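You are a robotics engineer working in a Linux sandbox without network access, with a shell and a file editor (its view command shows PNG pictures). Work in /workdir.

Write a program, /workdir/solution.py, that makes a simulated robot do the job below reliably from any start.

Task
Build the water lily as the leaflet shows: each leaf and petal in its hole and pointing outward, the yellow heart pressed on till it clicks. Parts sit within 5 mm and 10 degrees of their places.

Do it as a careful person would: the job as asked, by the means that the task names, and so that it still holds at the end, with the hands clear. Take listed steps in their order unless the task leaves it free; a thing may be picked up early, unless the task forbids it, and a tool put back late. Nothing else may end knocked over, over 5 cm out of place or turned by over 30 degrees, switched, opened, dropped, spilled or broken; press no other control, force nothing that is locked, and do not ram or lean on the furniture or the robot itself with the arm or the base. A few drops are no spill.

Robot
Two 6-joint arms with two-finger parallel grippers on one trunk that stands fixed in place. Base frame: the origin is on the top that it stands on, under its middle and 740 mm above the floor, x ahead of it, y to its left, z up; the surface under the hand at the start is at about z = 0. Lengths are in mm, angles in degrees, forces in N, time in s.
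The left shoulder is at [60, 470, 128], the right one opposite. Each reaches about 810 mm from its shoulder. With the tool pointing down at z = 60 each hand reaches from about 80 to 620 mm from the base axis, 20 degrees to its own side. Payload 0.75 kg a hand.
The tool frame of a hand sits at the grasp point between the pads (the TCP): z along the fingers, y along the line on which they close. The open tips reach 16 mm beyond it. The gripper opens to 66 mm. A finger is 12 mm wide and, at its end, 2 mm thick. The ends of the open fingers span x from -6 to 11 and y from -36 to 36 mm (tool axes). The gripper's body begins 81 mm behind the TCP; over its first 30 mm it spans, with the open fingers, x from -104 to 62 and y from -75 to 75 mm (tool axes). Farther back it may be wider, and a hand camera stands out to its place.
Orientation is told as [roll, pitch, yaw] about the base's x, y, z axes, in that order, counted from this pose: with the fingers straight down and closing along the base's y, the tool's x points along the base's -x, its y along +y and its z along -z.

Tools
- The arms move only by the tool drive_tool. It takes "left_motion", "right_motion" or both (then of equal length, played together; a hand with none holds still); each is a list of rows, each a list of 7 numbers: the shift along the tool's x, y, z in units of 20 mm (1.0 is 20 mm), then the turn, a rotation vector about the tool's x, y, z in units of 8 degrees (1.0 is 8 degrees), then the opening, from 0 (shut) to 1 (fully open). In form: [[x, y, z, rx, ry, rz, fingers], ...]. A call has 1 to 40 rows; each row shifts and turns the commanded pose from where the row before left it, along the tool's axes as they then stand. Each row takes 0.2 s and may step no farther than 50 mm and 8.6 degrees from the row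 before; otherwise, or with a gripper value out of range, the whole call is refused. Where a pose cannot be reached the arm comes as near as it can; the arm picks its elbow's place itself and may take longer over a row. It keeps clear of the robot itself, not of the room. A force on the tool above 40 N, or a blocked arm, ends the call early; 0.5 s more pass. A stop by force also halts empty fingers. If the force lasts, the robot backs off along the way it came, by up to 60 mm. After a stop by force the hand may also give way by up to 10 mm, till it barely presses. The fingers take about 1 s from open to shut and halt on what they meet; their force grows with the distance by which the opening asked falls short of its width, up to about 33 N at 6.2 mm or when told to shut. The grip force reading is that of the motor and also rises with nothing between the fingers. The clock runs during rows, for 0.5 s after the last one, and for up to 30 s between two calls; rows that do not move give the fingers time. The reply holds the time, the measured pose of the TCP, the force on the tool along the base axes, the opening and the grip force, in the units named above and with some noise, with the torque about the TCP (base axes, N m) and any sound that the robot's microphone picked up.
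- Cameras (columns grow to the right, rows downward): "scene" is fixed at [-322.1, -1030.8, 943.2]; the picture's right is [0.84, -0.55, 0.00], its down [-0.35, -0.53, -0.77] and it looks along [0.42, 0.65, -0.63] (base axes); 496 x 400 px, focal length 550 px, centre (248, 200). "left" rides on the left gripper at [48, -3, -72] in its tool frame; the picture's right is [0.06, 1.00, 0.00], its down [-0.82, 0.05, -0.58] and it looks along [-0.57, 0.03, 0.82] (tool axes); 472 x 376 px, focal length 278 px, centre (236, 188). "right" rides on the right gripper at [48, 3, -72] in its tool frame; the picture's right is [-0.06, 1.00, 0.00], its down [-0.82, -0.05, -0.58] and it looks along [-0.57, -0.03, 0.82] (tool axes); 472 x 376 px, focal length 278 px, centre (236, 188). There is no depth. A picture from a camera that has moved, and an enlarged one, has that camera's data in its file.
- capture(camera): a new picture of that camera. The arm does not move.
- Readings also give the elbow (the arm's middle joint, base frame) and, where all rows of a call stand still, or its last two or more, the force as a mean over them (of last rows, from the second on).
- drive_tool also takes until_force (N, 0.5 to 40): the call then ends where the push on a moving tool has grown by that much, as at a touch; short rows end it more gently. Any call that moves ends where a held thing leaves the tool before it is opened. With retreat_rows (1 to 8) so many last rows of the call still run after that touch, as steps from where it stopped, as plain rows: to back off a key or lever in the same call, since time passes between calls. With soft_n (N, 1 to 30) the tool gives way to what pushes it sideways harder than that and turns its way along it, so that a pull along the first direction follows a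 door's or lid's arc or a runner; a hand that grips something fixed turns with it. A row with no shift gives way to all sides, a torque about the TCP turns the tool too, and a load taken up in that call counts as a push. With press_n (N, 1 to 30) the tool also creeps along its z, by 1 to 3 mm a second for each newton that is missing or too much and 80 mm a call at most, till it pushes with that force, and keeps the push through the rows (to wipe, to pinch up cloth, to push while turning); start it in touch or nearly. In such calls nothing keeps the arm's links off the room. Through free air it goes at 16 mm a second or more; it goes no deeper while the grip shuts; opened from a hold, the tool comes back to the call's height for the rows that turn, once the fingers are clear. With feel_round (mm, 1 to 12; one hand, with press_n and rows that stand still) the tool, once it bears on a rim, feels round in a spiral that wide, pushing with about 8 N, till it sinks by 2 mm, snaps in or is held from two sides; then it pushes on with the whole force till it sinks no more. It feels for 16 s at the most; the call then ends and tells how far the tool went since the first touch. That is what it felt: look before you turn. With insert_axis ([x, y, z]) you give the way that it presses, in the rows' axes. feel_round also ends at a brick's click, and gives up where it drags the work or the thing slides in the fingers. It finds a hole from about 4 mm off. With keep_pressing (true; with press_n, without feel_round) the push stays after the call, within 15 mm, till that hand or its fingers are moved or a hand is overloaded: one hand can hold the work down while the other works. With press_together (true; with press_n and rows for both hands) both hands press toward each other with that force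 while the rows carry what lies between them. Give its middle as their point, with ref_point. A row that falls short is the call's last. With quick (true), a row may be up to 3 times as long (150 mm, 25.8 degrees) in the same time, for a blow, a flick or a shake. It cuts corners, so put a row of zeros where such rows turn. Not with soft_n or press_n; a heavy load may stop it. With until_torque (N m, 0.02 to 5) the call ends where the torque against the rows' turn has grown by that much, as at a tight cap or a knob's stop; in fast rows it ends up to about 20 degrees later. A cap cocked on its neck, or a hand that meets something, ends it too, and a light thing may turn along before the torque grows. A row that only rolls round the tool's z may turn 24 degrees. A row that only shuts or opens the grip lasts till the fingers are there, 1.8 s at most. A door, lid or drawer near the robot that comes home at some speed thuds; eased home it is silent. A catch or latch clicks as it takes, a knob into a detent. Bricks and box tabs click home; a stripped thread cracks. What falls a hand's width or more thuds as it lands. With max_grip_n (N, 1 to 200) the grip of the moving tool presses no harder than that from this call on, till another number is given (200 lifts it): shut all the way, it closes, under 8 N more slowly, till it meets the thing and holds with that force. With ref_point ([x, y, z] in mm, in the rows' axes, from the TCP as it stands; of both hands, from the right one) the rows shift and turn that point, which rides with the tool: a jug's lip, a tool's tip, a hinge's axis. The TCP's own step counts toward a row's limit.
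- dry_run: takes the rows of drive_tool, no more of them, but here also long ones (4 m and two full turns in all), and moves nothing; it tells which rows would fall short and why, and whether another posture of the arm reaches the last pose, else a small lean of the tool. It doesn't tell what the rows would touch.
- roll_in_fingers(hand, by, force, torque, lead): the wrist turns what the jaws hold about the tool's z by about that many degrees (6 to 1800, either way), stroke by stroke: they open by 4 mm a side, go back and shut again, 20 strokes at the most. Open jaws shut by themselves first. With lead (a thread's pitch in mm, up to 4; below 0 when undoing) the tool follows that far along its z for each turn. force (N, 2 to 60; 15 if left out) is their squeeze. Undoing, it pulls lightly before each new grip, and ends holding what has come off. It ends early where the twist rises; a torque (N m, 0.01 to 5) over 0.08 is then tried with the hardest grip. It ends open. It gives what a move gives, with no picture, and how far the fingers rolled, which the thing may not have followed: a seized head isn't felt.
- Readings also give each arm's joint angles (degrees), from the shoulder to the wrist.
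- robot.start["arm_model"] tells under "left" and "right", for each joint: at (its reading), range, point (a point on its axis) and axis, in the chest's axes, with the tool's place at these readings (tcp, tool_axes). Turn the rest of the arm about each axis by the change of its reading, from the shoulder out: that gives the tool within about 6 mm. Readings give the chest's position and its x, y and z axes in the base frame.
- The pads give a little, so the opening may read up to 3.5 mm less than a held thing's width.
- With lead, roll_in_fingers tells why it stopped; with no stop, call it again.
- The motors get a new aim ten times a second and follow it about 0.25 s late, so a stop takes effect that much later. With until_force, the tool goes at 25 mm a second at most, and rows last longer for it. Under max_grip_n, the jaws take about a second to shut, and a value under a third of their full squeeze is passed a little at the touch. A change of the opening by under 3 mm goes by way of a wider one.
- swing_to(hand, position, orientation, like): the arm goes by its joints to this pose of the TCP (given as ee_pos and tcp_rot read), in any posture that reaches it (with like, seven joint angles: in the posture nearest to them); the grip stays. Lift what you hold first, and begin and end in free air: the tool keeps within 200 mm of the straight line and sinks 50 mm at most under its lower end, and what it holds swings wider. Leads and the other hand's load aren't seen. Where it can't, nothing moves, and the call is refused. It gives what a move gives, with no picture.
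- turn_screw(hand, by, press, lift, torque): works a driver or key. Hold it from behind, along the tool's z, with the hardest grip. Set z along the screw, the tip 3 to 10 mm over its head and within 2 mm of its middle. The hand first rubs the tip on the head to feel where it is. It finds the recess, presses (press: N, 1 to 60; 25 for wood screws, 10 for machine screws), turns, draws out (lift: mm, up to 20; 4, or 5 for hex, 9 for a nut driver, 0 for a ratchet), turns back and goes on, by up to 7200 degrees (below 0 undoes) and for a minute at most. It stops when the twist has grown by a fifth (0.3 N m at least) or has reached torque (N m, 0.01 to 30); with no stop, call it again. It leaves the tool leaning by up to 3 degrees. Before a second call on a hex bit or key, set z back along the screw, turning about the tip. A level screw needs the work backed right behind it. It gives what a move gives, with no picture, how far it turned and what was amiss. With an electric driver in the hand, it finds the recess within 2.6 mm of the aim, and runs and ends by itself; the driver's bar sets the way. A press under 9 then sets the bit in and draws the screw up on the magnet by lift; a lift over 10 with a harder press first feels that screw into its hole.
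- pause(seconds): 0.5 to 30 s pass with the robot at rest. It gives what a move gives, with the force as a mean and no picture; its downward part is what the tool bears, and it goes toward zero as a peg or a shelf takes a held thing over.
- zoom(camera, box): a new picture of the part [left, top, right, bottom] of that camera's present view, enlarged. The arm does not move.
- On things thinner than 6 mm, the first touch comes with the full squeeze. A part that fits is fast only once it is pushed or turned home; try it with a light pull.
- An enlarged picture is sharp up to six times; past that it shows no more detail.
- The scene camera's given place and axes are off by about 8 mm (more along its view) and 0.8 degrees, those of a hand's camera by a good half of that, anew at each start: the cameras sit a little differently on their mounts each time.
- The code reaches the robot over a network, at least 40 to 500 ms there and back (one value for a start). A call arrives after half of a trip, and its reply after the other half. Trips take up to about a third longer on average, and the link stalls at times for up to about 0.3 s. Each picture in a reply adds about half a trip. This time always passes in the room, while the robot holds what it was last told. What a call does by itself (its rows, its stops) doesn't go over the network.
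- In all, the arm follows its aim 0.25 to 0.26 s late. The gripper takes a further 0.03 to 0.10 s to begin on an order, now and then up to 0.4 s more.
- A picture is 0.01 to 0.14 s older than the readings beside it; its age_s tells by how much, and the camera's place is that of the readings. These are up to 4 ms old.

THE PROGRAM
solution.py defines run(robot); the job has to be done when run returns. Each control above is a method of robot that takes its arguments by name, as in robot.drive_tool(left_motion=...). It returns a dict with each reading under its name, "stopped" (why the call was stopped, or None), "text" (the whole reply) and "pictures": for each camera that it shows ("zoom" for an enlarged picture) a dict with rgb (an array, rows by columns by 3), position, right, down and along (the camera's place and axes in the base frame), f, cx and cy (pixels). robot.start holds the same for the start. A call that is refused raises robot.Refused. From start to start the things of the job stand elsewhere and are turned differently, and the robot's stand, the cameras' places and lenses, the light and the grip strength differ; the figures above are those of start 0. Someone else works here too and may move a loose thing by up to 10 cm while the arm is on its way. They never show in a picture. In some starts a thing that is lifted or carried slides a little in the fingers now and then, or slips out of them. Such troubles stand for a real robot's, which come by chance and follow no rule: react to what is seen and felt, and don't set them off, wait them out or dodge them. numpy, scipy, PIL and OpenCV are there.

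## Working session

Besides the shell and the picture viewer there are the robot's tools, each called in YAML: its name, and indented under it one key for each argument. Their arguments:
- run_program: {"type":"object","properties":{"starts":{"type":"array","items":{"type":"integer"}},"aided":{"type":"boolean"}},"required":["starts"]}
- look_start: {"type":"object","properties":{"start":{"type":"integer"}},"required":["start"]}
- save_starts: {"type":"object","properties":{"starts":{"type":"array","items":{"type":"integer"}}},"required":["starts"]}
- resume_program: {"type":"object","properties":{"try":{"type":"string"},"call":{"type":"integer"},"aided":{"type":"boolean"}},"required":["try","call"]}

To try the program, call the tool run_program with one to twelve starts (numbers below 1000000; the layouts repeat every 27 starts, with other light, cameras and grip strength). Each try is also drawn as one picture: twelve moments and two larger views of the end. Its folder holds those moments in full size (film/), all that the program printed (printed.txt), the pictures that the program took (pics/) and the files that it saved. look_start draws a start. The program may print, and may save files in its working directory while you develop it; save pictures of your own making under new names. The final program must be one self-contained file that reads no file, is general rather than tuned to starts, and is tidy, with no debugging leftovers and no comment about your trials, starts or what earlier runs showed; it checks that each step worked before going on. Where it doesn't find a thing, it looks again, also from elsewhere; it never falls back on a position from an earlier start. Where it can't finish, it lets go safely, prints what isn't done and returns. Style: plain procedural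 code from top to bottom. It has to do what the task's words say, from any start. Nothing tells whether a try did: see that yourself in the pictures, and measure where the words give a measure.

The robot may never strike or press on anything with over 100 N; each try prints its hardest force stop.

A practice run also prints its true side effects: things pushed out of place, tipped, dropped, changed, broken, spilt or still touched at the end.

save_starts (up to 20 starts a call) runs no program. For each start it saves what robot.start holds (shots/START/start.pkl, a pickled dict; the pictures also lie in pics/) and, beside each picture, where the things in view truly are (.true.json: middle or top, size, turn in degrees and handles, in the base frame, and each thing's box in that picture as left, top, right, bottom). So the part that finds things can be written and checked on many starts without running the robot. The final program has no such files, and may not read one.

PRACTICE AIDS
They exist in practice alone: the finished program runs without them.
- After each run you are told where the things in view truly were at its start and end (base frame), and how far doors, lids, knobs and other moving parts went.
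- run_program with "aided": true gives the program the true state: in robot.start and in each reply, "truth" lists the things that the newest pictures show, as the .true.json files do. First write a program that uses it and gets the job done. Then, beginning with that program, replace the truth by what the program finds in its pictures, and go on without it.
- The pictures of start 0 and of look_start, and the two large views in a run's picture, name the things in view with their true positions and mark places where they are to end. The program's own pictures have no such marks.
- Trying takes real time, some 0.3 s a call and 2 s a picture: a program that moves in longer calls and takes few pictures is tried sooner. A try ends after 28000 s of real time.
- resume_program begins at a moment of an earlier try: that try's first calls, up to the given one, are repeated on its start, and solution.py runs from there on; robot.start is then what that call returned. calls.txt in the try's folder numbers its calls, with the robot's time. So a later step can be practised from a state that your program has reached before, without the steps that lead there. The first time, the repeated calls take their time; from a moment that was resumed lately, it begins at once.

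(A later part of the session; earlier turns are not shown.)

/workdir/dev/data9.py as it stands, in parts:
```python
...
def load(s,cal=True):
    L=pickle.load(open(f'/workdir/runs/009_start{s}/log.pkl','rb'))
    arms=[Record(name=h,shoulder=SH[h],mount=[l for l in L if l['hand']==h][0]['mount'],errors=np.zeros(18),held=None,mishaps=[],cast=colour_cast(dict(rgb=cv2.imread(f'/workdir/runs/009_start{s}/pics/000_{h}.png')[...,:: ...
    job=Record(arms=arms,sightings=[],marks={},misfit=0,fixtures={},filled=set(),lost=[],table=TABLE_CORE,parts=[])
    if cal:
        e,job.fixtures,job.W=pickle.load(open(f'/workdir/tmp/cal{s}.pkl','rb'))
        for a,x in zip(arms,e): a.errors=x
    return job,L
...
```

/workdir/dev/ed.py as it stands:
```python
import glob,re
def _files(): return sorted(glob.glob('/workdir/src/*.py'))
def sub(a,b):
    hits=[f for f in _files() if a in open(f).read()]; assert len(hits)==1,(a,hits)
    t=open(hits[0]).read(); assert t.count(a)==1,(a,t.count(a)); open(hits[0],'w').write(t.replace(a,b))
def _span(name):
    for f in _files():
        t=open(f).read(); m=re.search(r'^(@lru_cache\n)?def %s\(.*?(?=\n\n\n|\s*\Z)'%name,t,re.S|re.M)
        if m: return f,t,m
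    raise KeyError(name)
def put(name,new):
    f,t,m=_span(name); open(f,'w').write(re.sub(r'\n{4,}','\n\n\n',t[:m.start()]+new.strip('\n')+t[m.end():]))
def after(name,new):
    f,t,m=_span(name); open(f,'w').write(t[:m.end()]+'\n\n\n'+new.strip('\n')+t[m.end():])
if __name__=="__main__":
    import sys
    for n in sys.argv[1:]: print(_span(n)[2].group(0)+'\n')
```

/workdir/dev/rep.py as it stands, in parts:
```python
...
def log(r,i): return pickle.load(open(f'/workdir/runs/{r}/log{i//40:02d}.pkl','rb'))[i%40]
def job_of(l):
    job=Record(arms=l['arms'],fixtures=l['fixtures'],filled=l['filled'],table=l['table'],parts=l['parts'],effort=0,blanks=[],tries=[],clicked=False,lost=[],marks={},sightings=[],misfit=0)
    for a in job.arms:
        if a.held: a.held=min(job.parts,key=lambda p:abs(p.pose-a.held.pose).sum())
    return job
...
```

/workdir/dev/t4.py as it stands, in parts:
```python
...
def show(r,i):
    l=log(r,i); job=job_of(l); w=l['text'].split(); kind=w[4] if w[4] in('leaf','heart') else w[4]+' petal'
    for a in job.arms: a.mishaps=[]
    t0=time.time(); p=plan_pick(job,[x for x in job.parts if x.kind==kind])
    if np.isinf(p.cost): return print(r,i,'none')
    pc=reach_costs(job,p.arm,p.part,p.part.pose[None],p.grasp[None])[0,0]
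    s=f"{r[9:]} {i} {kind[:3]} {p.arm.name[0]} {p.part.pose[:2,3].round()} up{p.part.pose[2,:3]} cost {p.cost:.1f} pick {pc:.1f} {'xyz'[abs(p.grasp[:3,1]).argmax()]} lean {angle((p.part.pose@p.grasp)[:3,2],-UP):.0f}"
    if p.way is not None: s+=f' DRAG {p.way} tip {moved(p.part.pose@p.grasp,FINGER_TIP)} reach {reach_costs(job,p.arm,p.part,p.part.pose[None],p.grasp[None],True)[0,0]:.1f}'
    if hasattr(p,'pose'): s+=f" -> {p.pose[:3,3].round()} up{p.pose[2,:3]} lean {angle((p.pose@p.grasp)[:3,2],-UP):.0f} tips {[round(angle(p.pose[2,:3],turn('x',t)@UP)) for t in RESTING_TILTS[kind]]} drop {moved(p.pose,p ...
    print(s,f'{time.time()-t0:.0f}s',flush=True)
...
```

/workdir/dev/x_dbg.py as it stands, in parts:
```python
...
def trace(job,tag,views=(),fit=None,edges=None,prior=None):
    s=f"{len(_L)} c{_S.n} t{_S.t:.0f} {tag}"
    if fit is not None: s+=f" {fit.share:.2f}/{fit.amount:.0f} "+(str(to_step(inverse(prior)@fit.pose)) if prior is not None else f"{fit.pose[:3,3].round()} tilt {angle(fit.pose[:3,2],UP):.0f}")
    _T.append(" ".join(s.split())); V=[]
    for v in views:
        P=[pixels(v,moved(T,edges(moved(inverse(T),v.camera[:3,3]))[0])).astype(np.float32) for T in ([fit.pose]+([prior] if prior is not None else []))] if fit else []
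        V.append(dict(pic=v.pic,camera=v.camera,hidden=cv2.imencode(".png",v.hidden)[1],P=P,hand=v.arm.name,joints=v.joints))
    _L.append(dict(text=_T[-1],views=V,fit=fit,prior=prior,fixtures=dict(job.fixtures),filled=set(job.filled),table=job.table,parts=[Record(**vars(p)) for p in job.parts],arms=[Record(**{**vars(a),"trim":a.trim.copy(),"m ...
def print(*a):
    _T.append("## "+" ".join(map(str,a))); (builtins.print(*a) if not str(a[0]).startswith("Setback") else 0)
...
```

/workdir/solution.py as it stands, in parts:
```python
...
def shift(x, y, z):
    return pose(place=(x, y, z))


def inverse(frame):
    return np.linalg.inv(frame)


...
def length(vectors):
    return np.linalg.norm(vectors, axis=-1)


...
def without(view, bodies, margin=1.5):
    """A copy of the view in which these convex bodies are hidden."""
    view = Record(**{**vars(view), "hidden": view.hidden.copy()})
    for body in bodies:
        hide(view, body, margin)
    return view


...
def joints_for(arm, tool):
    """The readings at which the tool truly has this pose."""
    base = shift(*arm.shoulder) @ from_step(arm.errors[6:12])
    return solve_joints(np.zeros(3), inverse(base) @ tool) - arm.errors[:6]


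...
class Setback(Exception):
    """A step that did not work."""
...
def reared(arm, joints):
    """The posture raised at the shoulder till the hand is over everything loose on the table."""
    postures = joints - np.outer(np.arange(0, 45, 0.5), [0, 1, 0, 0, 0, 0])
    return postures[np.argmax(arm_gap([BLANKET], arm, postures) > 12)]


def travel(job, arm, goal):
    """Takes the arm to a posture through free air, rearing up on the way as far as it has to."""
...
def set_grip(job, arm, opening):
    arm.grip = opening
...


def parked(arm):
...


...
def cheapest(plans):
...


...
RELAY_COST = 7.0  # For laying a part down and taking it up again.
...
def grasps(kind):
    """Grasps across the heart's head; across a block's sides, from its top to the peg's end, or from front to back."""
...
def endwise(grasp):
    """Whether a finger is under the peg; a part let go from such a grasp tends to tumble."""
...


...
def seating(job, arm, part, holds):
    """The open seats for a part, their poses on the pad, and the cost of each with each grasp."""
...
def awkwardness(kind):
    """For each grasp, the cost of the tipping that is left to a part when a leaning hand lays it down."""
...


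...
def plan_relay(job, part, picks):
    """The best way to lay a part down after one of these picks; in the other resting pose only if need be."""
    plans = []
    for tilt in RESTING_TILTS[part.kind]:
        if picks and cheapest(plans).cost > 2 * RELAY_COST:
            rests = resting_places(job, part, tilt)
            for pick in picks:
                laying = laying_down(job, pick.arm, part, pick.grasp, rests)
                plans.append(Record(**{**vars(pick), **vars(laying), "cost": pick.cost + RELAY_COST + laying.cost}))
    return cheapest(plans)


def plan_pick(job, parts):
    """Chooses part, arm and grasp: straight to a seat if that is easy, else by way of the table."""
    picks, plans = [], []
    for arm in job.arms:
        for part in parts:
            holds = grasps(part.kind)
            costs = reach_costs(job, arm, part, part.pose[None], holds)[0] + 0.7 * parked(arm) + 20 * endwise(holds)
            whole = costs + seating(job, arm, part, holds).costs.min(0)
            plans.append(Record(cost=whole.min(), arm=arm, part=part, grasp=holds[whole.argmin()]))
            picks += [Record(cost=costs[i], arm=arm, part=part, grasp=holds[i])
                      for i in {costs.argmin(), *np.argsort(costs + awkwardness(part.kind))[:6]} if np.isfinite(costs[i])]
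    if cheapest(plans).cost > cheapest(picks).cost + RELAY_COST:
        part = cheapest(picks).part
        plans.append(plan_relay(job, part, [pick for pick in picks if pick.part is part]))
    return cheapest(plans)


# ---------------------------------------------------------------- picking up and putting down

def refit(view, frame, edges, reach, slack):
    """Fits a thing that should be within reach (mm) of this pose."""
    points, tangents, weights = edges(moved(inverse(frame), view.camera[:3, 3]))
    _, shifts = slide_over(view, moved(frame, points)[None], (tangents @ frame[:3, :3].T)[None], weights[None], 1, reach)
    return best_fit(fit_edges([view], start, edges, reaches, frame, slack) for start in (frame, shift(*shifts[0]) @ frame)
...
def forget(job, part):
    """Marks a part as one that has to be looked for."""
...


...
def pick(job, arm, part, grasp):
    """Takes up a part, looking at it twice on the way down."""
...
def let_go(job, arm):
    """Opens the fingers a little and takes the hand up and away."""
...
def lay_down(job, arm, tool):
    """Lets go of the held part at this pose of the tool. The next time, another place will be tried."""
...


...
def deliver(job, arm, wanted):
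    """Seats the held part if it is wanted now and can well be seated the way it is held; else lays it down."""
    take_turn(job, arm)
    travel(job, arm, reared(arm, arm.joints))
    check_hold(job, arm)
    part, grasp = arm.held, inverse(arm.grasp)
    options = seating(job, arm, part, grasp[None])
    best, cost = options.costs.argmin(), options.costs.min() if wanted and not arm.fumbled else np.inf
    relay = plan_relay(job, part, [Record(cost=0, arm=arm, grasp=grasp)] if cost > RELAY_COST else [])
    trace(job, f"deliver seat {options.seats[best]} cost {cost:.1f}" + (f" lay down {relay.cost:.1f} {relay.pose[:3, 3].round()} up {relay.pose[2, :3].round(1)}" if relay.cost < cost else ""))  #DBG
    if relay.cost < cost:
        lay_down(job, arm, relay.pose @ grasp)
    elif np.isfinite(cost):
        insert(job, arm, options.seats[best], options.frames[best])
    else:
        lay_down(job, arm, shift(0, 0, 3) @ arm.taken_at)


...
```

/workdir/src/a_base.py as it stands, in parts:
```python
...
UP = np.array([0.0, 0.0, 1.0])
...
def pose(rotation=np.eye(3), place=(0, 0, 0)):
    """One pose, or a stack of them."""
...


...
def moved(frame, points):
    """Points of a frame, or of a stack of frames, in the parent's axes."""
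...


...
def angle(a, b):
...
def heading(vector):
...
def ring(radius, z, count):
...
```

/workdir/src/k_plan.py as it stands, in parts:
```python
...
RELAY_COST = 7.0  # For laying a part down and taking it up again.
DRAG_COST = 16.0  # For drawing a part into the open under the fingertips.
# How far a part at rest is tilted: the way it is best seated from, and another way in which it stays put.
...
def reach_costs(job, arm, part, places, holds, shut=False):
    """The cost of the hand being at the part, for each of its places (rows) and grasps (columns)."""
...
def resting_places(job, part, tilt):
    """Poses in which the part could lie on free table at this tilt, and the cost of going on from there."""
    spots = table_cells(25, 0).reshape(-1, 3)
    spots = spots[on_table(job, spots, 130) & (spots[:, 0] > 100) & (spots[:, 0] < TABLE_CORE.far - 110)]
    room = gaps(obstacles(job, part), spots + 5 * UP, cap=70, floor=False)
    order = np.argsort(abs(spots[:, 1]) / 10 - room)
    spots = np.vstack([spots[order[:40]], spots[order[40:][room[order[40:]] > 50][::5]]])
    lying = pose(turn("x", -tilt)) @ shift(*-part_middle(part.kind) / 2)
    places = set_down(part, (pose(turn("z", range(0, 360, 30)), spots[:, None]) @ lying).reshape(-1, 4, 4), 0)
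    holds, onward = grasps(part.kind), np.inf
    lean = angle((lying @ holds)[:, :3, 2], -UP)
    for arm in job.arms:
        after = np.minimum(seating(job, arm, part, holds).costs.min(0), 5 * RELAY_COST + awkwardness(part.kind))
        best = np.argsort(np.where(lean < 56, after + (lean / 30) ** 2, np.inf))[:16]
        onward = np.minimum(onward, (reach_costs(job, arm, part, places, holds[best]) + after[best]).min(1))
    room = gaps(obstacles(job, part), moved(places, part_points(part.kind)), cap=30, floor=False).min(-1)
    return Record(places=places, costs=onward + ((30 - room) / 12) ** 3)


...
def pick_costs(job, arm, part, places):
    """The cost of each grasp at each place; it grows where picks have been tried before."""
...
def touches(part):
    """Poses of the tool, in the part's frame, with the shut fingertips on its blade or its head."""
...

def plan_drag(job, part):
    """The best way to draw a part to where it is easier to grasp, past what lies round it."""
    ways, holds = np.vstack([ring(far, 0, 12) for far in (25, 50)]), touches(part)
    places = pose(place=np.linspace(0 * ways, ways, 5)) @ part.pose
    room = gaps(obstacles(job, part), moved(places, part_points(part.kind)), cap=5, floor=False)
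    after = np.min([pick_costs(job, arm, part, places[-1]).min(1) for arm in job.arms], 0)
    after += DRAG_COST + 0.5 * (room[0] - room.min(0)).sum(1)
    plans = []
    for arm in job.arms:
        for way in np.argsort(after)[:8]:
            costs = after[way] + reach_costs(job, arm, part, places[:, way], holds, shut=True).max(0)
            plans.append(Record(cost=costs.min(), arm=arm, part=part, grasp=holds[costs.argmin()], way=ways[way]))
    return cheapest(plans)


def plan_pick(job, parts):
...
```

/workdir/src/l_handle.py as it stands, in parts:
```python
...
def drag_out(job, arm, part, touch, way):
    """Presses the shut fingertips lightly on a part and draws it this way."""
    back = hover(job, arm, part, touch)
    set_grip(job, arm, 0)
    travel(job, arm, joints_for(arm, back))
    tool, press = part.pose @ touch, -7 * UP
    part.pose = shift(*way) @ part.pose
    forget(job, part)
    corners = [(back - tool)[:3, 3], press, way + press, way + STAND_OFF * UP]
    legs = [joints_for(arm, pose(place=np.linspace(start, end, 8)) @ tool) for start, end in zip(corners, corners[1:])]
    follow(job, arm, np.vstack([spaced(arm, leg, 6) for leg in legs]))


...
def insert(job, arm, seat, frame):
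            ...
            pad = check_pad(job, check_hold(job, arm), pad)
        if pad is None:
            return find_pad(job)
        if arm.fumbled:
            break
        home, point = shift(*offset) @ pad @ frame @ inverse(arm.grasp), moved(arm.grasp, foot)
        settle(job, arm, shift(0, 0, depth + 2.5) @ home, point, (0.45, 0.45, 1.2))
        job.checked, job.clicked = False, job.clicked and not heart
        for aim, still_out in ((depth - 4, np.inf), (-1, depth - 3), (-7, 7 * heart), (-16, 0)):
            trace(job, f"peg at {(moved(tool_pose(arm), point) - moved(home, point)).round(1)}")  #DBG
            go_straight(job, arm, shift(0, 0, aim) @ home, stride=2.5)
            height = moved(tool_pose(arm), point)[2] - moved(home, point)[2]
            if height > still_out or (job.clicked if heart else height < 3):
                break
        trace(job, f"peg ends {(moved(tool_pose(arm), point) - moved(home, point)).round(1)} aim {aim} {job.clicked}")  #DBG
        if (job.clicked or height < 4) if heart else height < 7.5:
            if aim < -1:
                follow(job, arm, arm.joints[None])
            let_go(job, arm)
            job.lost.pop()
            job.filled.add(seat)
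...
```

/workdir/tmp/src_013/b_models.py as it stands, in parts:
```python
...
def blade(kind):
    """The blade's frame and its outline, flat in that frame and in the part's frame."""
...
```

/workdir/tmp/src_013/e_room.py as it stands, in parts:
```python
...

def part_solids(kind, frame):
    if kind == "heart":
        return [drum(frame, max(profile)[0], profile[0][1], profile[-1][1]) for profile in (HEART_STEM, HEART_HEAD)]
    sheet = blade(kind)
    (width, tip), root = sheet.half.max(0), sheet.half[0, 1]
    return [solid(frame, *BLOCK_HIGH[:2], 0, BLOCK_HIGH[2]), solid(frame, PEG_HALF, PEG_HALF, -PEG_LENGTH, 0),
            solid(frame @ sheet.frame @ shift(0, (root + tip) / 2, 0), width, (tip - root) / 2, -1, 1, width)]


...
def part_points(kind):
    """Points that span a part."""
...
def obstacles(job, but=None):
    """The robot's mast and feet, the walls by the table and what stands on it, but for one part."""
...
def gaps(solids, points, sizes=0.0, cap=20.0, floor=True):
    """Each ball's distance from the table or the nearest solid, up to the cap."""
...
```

```bash
cd /workdir/dev; cat build.py; cat > e2.py <<'E'
from ed import *
sub('DRAG_COST = 16.0','DRAG_COST = 11.0')
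sub('''        for aim, still_out in ((depth - 4, np.inf), (-1, depth - 3), (-7, 7 * heart), (-16, 0)):''','''        for aim in (depth - 4, -1, -7, -16) if heart else (depth - 4, -1, -7):''')
sub('''            if height > still_out or (job.clicked if heart else height < 3):''','''            on_rim = aim < 0 and height > depth - 3
            if on_rim or (job.clicked if heart else height < 3):''')
E
python e2.py; python t4.py 013_start21 232; python - <<'E'
import pickle
K={n:pickle.load(open(f'/workdir/shots/{n}/start.pkl','rb')) for n in (1,3,7,9,16,4,21,18,20,24,2,22)}
for n,s in K.items(): print(n,s['left_ee_pos'],s['right_ee_pos'],s['pictures']['left']['f'],s['pictures']['scene']['position'])
E
```

```text
import glob,sys,re
t="".join(open(f).read().rstrip("\n")+"\n\n\n" for f in sorted(glob.glob('/workdir/src/[a-z]_*.py')))
t=re.sub(r'#(BLADES|END)\n','',t)
if len(sys.argv)<2: t="".join(l for l in t.splitlines(True) if '#DBG' not in l)
for f in sys.argv[1:]: t+=open(f).read()+"\n"
open('/workdir/solution.py','w').write(t.rstrip("\n")+"\n")
21 232 sma l [296.  44.] up[-0.   0.6 -0.8] cost 52.3 pick 21.2 x lean 39 -> [179. 218.  46.] up[-0.  -1.  -0.3] lean 68 tips [48, 105] drop 1 5s
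1 [327.7, 130.5, 215.0] [364.0, -203.0, 215.7] 278.1 [ -357.6 -1141.2  1291.3]
3 [324.0, 139.5, 215.8] [341.5, -84.6, 215.4] 278.1 [ -89.   278.6 1468. ]
7 [347.0, 61.5, 215.2] [373.8, -252.0, 216.5] 278.1 [  18.3  221.5 1122.6]
9 [305.1, 178.9, 288.1] [338.1, -95.8, 214.2] 278.1 [-413.9 -462.9  645.5]
16 [340.0, 94.2, 215.4] [314.1, -160.3, 216.9] 278.1 [-26. 762. 969.]
4 [331.7, 120.2, 215.9] [319.6, -147.6, 216.4] 278.1 [ -49.1  -22.6 1115.3]
21 [359.7, 213.2, 216.6] [281.8, -57.6, 266.3] 278.1 [ -435.4 -1035.5  1229.7]
18 [321.4, 267.4, 255.0] [344.7, -68.9, 215.0] 278.1 [-173.9  361.6 1402.1]
20 [305.9, 177.0, 267.8] [327.9, -127.4, 236.7] 278.1 [-176.7 -455.   871.2]
24 [340.1, 93.9, 215.6] [299.0, -189.5, 262.6] 278.1 [-649.2 -996.4 1113.7]
2 [321.2, 147.0, 216.5] [336.2, -102.0, 215.0] 278.1 [ -761.8 -1524.1  1314.4]
22 [335.8, 107.6, 242.0] [312.5, -163.9, 216.6] 278.1 [ -55.8  226.  1106.2]
```

```bash
cd /workdir/dev; cat > t7.py <<'E'
from rep import *
np.set_printoptions(precision=0,suppress=True,linewidth=200)
job=job_of(log('013_start21',232)); part=[p for p in job.parts if p.kind=='small petal'][0]
for a in job.arms: a.mishaps=[]
ways, holds = np.vstack([ring(far, 0, 12) for far in (25, 50)]), touches(part)
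places = pose(place=np.linspace(0 * ways, ways, 5)) @ part.pose
room = gaps(obstacles(job, part), moved(places, part_points(part.kind)), cap=5, floor=False)
print(heading(part.pose[:3,:3]@blade(part.kind).frame[:3,1]),room[0,0])
print(np.min([pick_costs(job, arm, part, places[-1]).min(1) for arm in job.arms], 0))
print((room[0] - room.min(0)).sum(1))
print(np.array([reach_costs(job, job.arms[0], part, places[:, w], holds, shut=True).max(0).min() for w in range(24)]))
E
python t7.py
```

```text
173.5903588897497 [5. 5. 5. 5. 5. 5. 5. 5. 5. 5. 5. 5. 5. 5. 5. 5. 5. 5. 5. 5. 5. 5. 5. 5. 5. 5. 5. 5. 5. 5. 5. 5. 5. 5. 5. 5. 5. 5. 5. 5. 5. 5. 5. 5. 5. 5.]
[ 6. 18. 24.  8.  5.  3.  5. 15. 15. 15. 15. 15. 23. inf inf inf  5.  0.  0. 26. 36. 15. 15. 15.]
[  0.   3.   9.  16.  15.  15.   7.  68. 112. 120. 112.  69.   2. 203. 189.  44.  16.  15.   7.  87. 270. 240. 221. 120.]
[ 2.  3.  3.  0.  0.  0.  0.  0.  0.  1.  1.  1.  2.  7.  6.  1.  0.  0.  0.  0. 23. 24. 22.  3.]
```

```bash
cd /workdir/dev; cat > e3.py <<'E'
from ed import *
put('pick_costs','''
def pick_costs(job, arm, part, places, holds):
    """The cost of taking up the part at each place with each grasp; it grows where that has been tried before."""
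    tries = sum(length(places[:, None, :3, 3] - spot) < 15 for spot in job.tries)
    return reach_costs(job, arm, part, places, holds) + 20 * endwise(holds) + 8 * tries + 0.7 * parked(arm)
''')
put('plan_drag','''
def plan_drag(job, part, holds):
    """The best way to draw a part, past what lies round it, to where one of these grasps is easier."""
    ways, tools = np.vstack([ring(far, 0, 12) for far in (25, 50)]), touches(part)
    places = pose(place=np.linspace(0 * ways, ways, 5)) @ part.pose
    room = gaps(obstacles(job, part), moved(places, part_points(part.kind)), cap=5, floor=False)
    after = np.min([pick_costs(job, arm, part, places[-1], holds).min(1) for arm in job.arms], 0)
    after += DRAG_COST + 0.5 * (room[0] - room.min(0)).sum(1)
    plans = []
    for arm in job.arms:
        for way in np.argsort(after)[:8]:
            costs = after[way] + reach_costs(job, arm, part, places[:, way], tools, shut=True).max(0)
            plans.append(Record(cost=costs.min(), arm=arm, part=part, grasp=tools[costs.argmin()], way=ways[way]))
    return cheapest(plans)
''')
put('plan_pick','''
def plan_pick(job, parts):
    """Chooses part, arm and grasp: straight to a seat if that is easy, else by way of the table, or a drag first."""
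    picks, plans = [], []
    for arm in job.arms:
        for part in parts:
            holds = grasps(part.kind)
            costs = pick_costs(job, arm, part, part.pose[None], holds)[0]
            whole = costs + seating(job, arm, part, holds).costs.min(0)
            options = [Record(cost=cost, taking=cost, arm=arm, part=part, grasp=grasp, way=None)
                       for cost, grasp in zip(costs, holds)]
            plans.append(amended(options[whole.argmin()], cost=whole.min()))
            handy = {costs.argmin(), *np.argsort(costs + awkwardness(part.kind))[:6]}
            picks += [options[i] for i in handy if np.isfinite(costs[i])]
    if cheapest(plans).cost > cheapest(picks).cost + RELAY_COST:
        part = cheapest(picks).part
        plans.append(plan_relay(job, part, [pick for pick in picks if pick.part is part]))
    plan = cheapest(plans)
    if np.isinf(plan.cost):
        return cheapest(plan_drag(job, part, grasps(part.kind)) for part in parts)
    drags = [plan_drag(job, plan.part, plan.grasp[None])] if plan.taking > DRAG_COST else []
    return cheapest(drags) if cheapest(drags).cost < plan.taking else plan
''')
sub('''plans.append(Record(**{**vars(pick), **vars(laying), "cost": pick.cost + RELAY_COST + laying.cost}))''',
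    '''plans.append(amended(pick, cost=pick.cost + RELAY_COST + laying.cost, laying=laying))''')
sub('''    view = Record(**{**vars(view), "hidden": view.hidden.copy()})''','''    view = amended(view, hidden=view.hidden.copy())''')
sub('''lay_down(job, arm, relay.pose @ grasp)''','''lay_down(job, arm, relay.laying.pose @ grasp)''')
sub('''{relay.pose[:3, 3].round()} up {relay.pose[2, :3].round(1)}''','''{relay.laying.pose[:3, 3].round()} up {relay.laying.pose[2, :3].round(1)}''')
after('grid','''
def amended(record, **changes):
    return Record(**{**vars(record), **changes})
''')
sub('''    part.pose = shift(*way) @ part.pose
    forget(job, part)
''','''    part.pose = shift(*way) @ part.pose
    forget(job, part)
    arm.mishaps.append(joints_for(arm, tool))
''')
sub('''"""Presses the shut fingertips lightly on a part and draws it this way."""''','''"""Presses the shut fingertips lightly on a part and draws it this way. The next time, another touch will be tried."""''')
E
python e3.py; sed -i "s/    if hasattr(p,'pose'): s+=/    if hasattr(p,'laying'): p.pose=p.laying.pose; s+=/" t4.py; python t4.py 013_start21 232 013_start4 165
cat > x_inj.py <<'E'
_INJ=[327.7,324.0,347.0,305.1,340.0]
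_I=Record(on=False,rng=None,done=set())
_ins=insert
def insert(job,arm,seat,frame):
    kind=arm.held.kind; n=len(job.filled)
    if _I.on and n not in _I.done and (n in _I.when):
        _I.done.add(n); off=_I.rng.uniform(-25,25,2)
        travel(job, arm, reared(arm, joints_for(arm, shift(*off, 30) @ job.fixtures["pad"] @ frame @ inverse(arm.grasp))))
        trace(job,f"INJECT drop {kind}"); set_grip(job,arm,40); raise Setback("injected drop")
    if _I.on and kind=="heart" and "h" not in _I.done:
        _I.done.add("h"); global go_straight; gs=go_straight; z0=(job.fixtures["pad"] @ frame @ inverse(arm.grasp))[2,3]
        def short(job,arm,tool,stride):
            if tool[2,3]<z0+4: raise Setback("injected short press")
            gs(job,arm,tool,stride)
        go_straight=short
        try: return _ins(job,arm,seat,frame)
        except Setback:
            go_straight=gs; let_go(job,arm); raise
        finally: go_straight=gs
    return _ins(job,arm,seat,frame)
_run2=run
def run(robot):
    x=robot.start["left_ee_pos"]; _I.on=any(abs(x[0]-a)<0.35 for a in _INJ) and abs(robot.start["right_ee_pos"][0]-299)>1
    _I.rng=np.random.default_rng(int(x[1]*10)%10000); _I.when={int(_I.rng.integers(4,8)),int(_I.rng.integers(8,13)),13}
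    _run2(robot)
E
python build.py x_dbg.py x_inj.py; python -c "import ast;ast.parse(open('/workdir/solution.py').read())"
```

```text
21 232 sma l [296.  44.] up[-0.   0.6 -0.8] cost 52.3 pick 21.2 x lean 39 -> [179. 218.  46.] up[-0.  -1.  -0.3] lean 68 tips [48, 105] drop 1 7s
4 165 lar l [ 88. 342.] up[ 0.  -0.6  0.8] cost 71.2 pick 1.0 y lean 30 DRAG [ -0. -50.   0.] tip [ 57.4 324.5   8.8] reach 1.0 3s
```

```bash
cd /workdir/dev; L="012_start0 76 85 112 012_start11 74 012_start10 173 012_start8 261 272 012_start14 297 333 012_start19 185"; python t4.py $L > ../tmp/before.txt; cat > e4.py <<'E'
from ed import *
put('pick_costs','')
after('reach_costs','''
def pick_costs(job, arm, part, places, holds):
    """The cost of taking up the part at each place with each grasp; it grows where that has been tried before."""
    tries = sum(length(places[:, None, :3, 3] - spot) < 15 for spot in job.tries)
    return reach_costs(job, arm, part, places, holds) + 20 * endwise(holds) + 8 * tries + 0.7 * parked(arm)
''')
after('awkwardness','''
def onward_costs(job, part, places, count=None):
    """The cost of going on from each of these places, all of one tilt, with so many of the handiest grasps."""
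    holds, costs = grasps(part.kind), np.inf
    lean = angle((places[0] @ holds)[:, :3, 2], -UP)
    for arm in job.arms:
        after = np.minimum(seating(job, arm, part, holds).costs.min(0), 5 * RELAY_COST + awkwardness(part.kind))
        best = np.argsort(np.where(lean < 56, after + 20 * endwise(holds) + (lean / 30) ** 2, np.inf))[:count]
        costs = np.minimum(costs, (pick_costs(job, arm, part, places, holds[best]) + after[best]).min(1))
    return costs
''')
sub('''    holds, onward = grasps(part.kind), np.inf
    lean = angle((lying @ holds)[:, :3, 2], -UP)
    for arm in job.arms:
        after = np.minimum(seating(job, arm, part, holds).costs.min(0), 5 * RELAY_COST + awkwardness(part.kind))
        best = np.argsort(np.where(lean < 56, after + (lean / 30) ** 2, np.inf))[:16]
        onward = np.minimum(onward, (reach_costs(job, arm, part, places, holds[best]) + after[best]).min(1))
''','')
sub('costs=onward + ((30 - room) / 12) ** 3)','costs=onward_costs(job, part, places, 16) + ((30 - room) / 12) ** 3)')
put('plan_drag','''
def plan_drag(job, part):
    """The best way to draw a part, past what lies round it, to where it is easier to take; if that pays."""
    ways, tools = np.vstack([ring(far, 0, 12) for far in (25, 50)]), touches(part)
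    places = pose(place=np.linspace(0 * ways, ways, 5)) @ part.pose
    room = gaps(obstacles(job, part), moved(places, part_points(part.kind)), cap=5, floor=False)
    after = DRAG_COST + 0.5 * (room[0] - room.min(0)).sum(1) + onward_costs(job, part, places[-1])
    plans = []
    for arm in job.arms:
        for way in np.argsort(after)[:8]:
            costs = after[way] + reach_costs(job, arm, part, places[:, way], tools, shut=True).max(0)
            plans.append(Record(cost=costs.min(), arm=arm, part=part, grasp=tools[costs.argmin()], way=ways[way]))
    now = onward_costs(job, part, part.pose[None])[0]
    return cheapest(plan for plan in plans if plan.cost < now)
''')
sub('''    if np.isinf(plan.cost):
        return cheapest(plan_drag(job, part, grasps(part.kind)) for part in parts)
    drags = [plan_drag(job, plan.part, plan.grasp[None])] if plan.taking > DRAG_COST else []
    return cheapest(drags) if cheapest(drags).cost < plan.taking else plan
''','''    hemmed_in = parts if np.isinf(plan.cost) else [plan.part] if plan.taking > DRAG_COST else []
    drag = cheapest(plan_drag(job, part) for part in hemmed_in)
    return drag if np.isfinite(drag.cost) else plan
''')
E
python e4.py;  python t4.py 013_start21 232 013_start4 165 & python t4.py $L > ../tmp/after.txt; wait; paste -d'\n' ../tmp/before.txt ../tmp/after.txt
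```

```text
21 232 sma l [296.  44.] up[-0.   0.6 -0.8] cost 52.3 pick 21.2 x lean 39 -> [179. 218.  46.] up[-0.  -1.  -0.3] lean 68 tips [48, 105] drop 1 7s
4 165 lar l [ 88. 342.] up[ 0.  -0.6  0.8] cost 15.8 pick 1.0 y lean 30 DRAG [ -0. -50.   0.] tip [ 57.4 324.5   8.8] reach 1.0 6s
0 76 lea r [ 282. -461.] up[ 1.   0.3 -0. ] cost 19.7 pick 7.1 y lean 28 -> [ 140. -163.   14.] up[ 0.1 -0.3  0.9] lean 63 tips [8, 154] drop 1 4s
0 76 lea r [ 282. -461.] up[ 1.   0.3 -0. ] cost 19.7 pick 7.1 y lean 28 -> [ 140. -163.   14.] up[ 0.1 -0.3  0.9] lean 63 tips [8, 154] drop 1 5s
0 85 lea r [  85. -628.] up[1.  0.3 0. ] cost 31.1 pick 0.0 y lean 5 DRAG [ 12.5 -21.7   0. ] tip [ 117.8 -648.    10.1] reach 0.0 4s
0 85 lea r [  85. -628.] up[1.  0.3 0. ] cost 80.6 pick 0.0 y lean 5 DRAG [ -0. -50.   0.] tip [ 112.5 -644.3    7.1] reach 0.0 6s
0 112 lea r [ 71. -90.] up[1.  0.3 0. ] cost 31.1 pick 0.0 y lean 5 DRAG [50.  0.  0.] tip [  93.2 -112.6    6.5] reach 0.0 5s
0 112 lea r [ 71. -90.] up[1.  0.3 0. ] cost 56.2 pick 0.0 y lean 5 DRAG [50.  0.  0.] tip [  93.2 -112.6    6.5] reach 0.0 6s
11 74 lea r [ 444. -275.] up[1.  0.3 0. ] cost 18.7 pick 4.1 y lean 21 -> [208. 161.  15.] up[ 0.4 -0.3  0.9] lean 52 tips [24, 147] drop 1 4s
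11 74 lea r [ 444. -275.] up[1.  0.3 0. ] cost 19.4 pick 4.1 y lean 21 -> [208. 161.  15.] up[ 0.4 -0.3  0.9] lean 52 tips [24, 147] drop 1 3s
10 173 lar l [194. 364.] up[ 0.   0.4 -0.9] cost 73.5 pick 0.0 x lean 6 -> [178. -42.  17.] up[ 0.   0.3 -0.9] lean 7 tips [161, 0] drop 1 4s
10 173 lar l [194. 364.] up[ 0.   0.4 -0.9] cost 73.5 pick 0.0 x lean 6 -> [178. -42.  17.] up[ 0.   0.3 -0.9] lean 7 tips [161, 0] drop 1 4s
8 261 sma l [ 160. -133.] up[ 0.  1. -0.] cost 70.4 pick 2.5 x lean 24 -> [226.  -6.  16.] up[ 0.   0.7 -0.8] lean 25 tips [161, 8] drop 1 4s
8 261 sma l [ 160. -133.] up[ 0.  1. -0.] cost 70.4 pick 2.5 x lean 24 -> [103. 150.  16.] up[ 0.   0.7 -0.8] lean 25 tips [161, 8] drop 1 5s
8 272 sma r [  84. -136.] up[-0.   0.6 -0.8] cost 36.8 pick 2.1 x lean 43 -> [ 104. -107.   54.] up[-0.  -1.  -0.3] lean 63 tips [48, 105] drop 9 5s
8 272 sma r [  84. -136.] up[-0.   0.6 -0.8] cost 37.5 pick 2.1 x lean 43 -> [ 104. -107.   54.] up[-0.  -1.  -0.3] lean 63 tips [48, 105] drop 9 5s
14 297 sma l [393. -89.] up[1.  0.2 0.2] cost 57.0 pick 18.3 z lean 34 -> [126. 668.  22.] up[ 0.3 -0.9  0.4] lean 57 tips [16, 147] drop 9 5s
14 297 sma l [393. -89.] up[1.  0.2 0.2] cost 57.0 pick 18.3 z lean 34 -> [126. 668.  22.] up[ 0.3 -0.9  0.4] lean 57 tips [16, 147] drop 9 6s
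14 333 hea l [472. 142.] up[ 0.7  0.1 -0.7] cost 22.9 pick 4.4 y lean 51 -> [165. 617.  18.] up[ 0.4 -0.9  0.2] lean 52 tips [78, 24] drop 9 8s
14 333 hea l [472. 142.] up[ 0.7  0.1 -0.7] cost 22.9 pick 4.4 y lean 51 -> [165. 617.  18.] up[ 0.4 -0.9  0.2] lean 52 tips [78, 24] drop 9 9s
19 185 lar l [477. 274.] up[-0.   0.3 -1. ] cost 28.7 pick 5.5 x lean 58 -> [153. 258.  49.] up[-0.  -1.   0.2] lean 58 tips [40, 121] drop 1 3s
19 185 lar l [477. 274.] up[-0.   0.3 -1. ] cost 28.7 pick 5.5 x lean 58 -> [153. 258.  49.] up[-0.  -1.   0.2] lean 58 tips [40, 121] drop 1 4s
```

```bash
cd /workdir/dev; cat > e5.py <<'E'
from ed import *
sub('''def part_solids(kind, frame):
''','''def part_solids(kind, frame):
    """A part's solids; that of the blade takes in some of the space under it."""
''')
sub('''    (width, tip), root = sheet.half.max(0), sheet.half[0, 1]
''','''    (width, tip), root, under = sheet.half.max(0), sheet.half[0, 1], -12 * (frame @ sheet.frame)[2, 2]
''')
sub('''width, (tip - root) / 2, -1, 1, width)]''','''width, (tip - root) / 2,
                  min(under, -1), max(under, 1), width)]''')
E
python e5.py;  python t4.py 013_start21 232 194 013_start15 221 225 013_start25 181;  python build.py x_dbg.py x_inj.py
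```

```text
21 232 sma l [296.  44.] up[-0.   0.6 -0.8] cost 113.1 pick 4.5 x lean 5 DRAG [-50.   0.   0.] tip [252.7  44.2   2.8] reach 0.0 3s
21 194 sma l [233.  15.] up[ 0.  -0.9  0.4] cost 10.1 pick 4.7 x lean 47 3s
15 221 sma r [ 349. -129.] up[-0.  -0.7  0.7] cost 9.2 pick 8.4 x lean 29 2s
15 225 sma r [ 349. -129.] up[-0.  -0.7  0.7] cost 10.1 pick 9.3 x lean 29 2s
25 181 lar l [119.  42.] up[-0.   0.2 -1. ] cost 29.6 pick 4.9 x lean 57 -> [178. 158.  49.] up[-0.  -1.   0.2] lean 58 tips [40, 121] drop 1 4s
```

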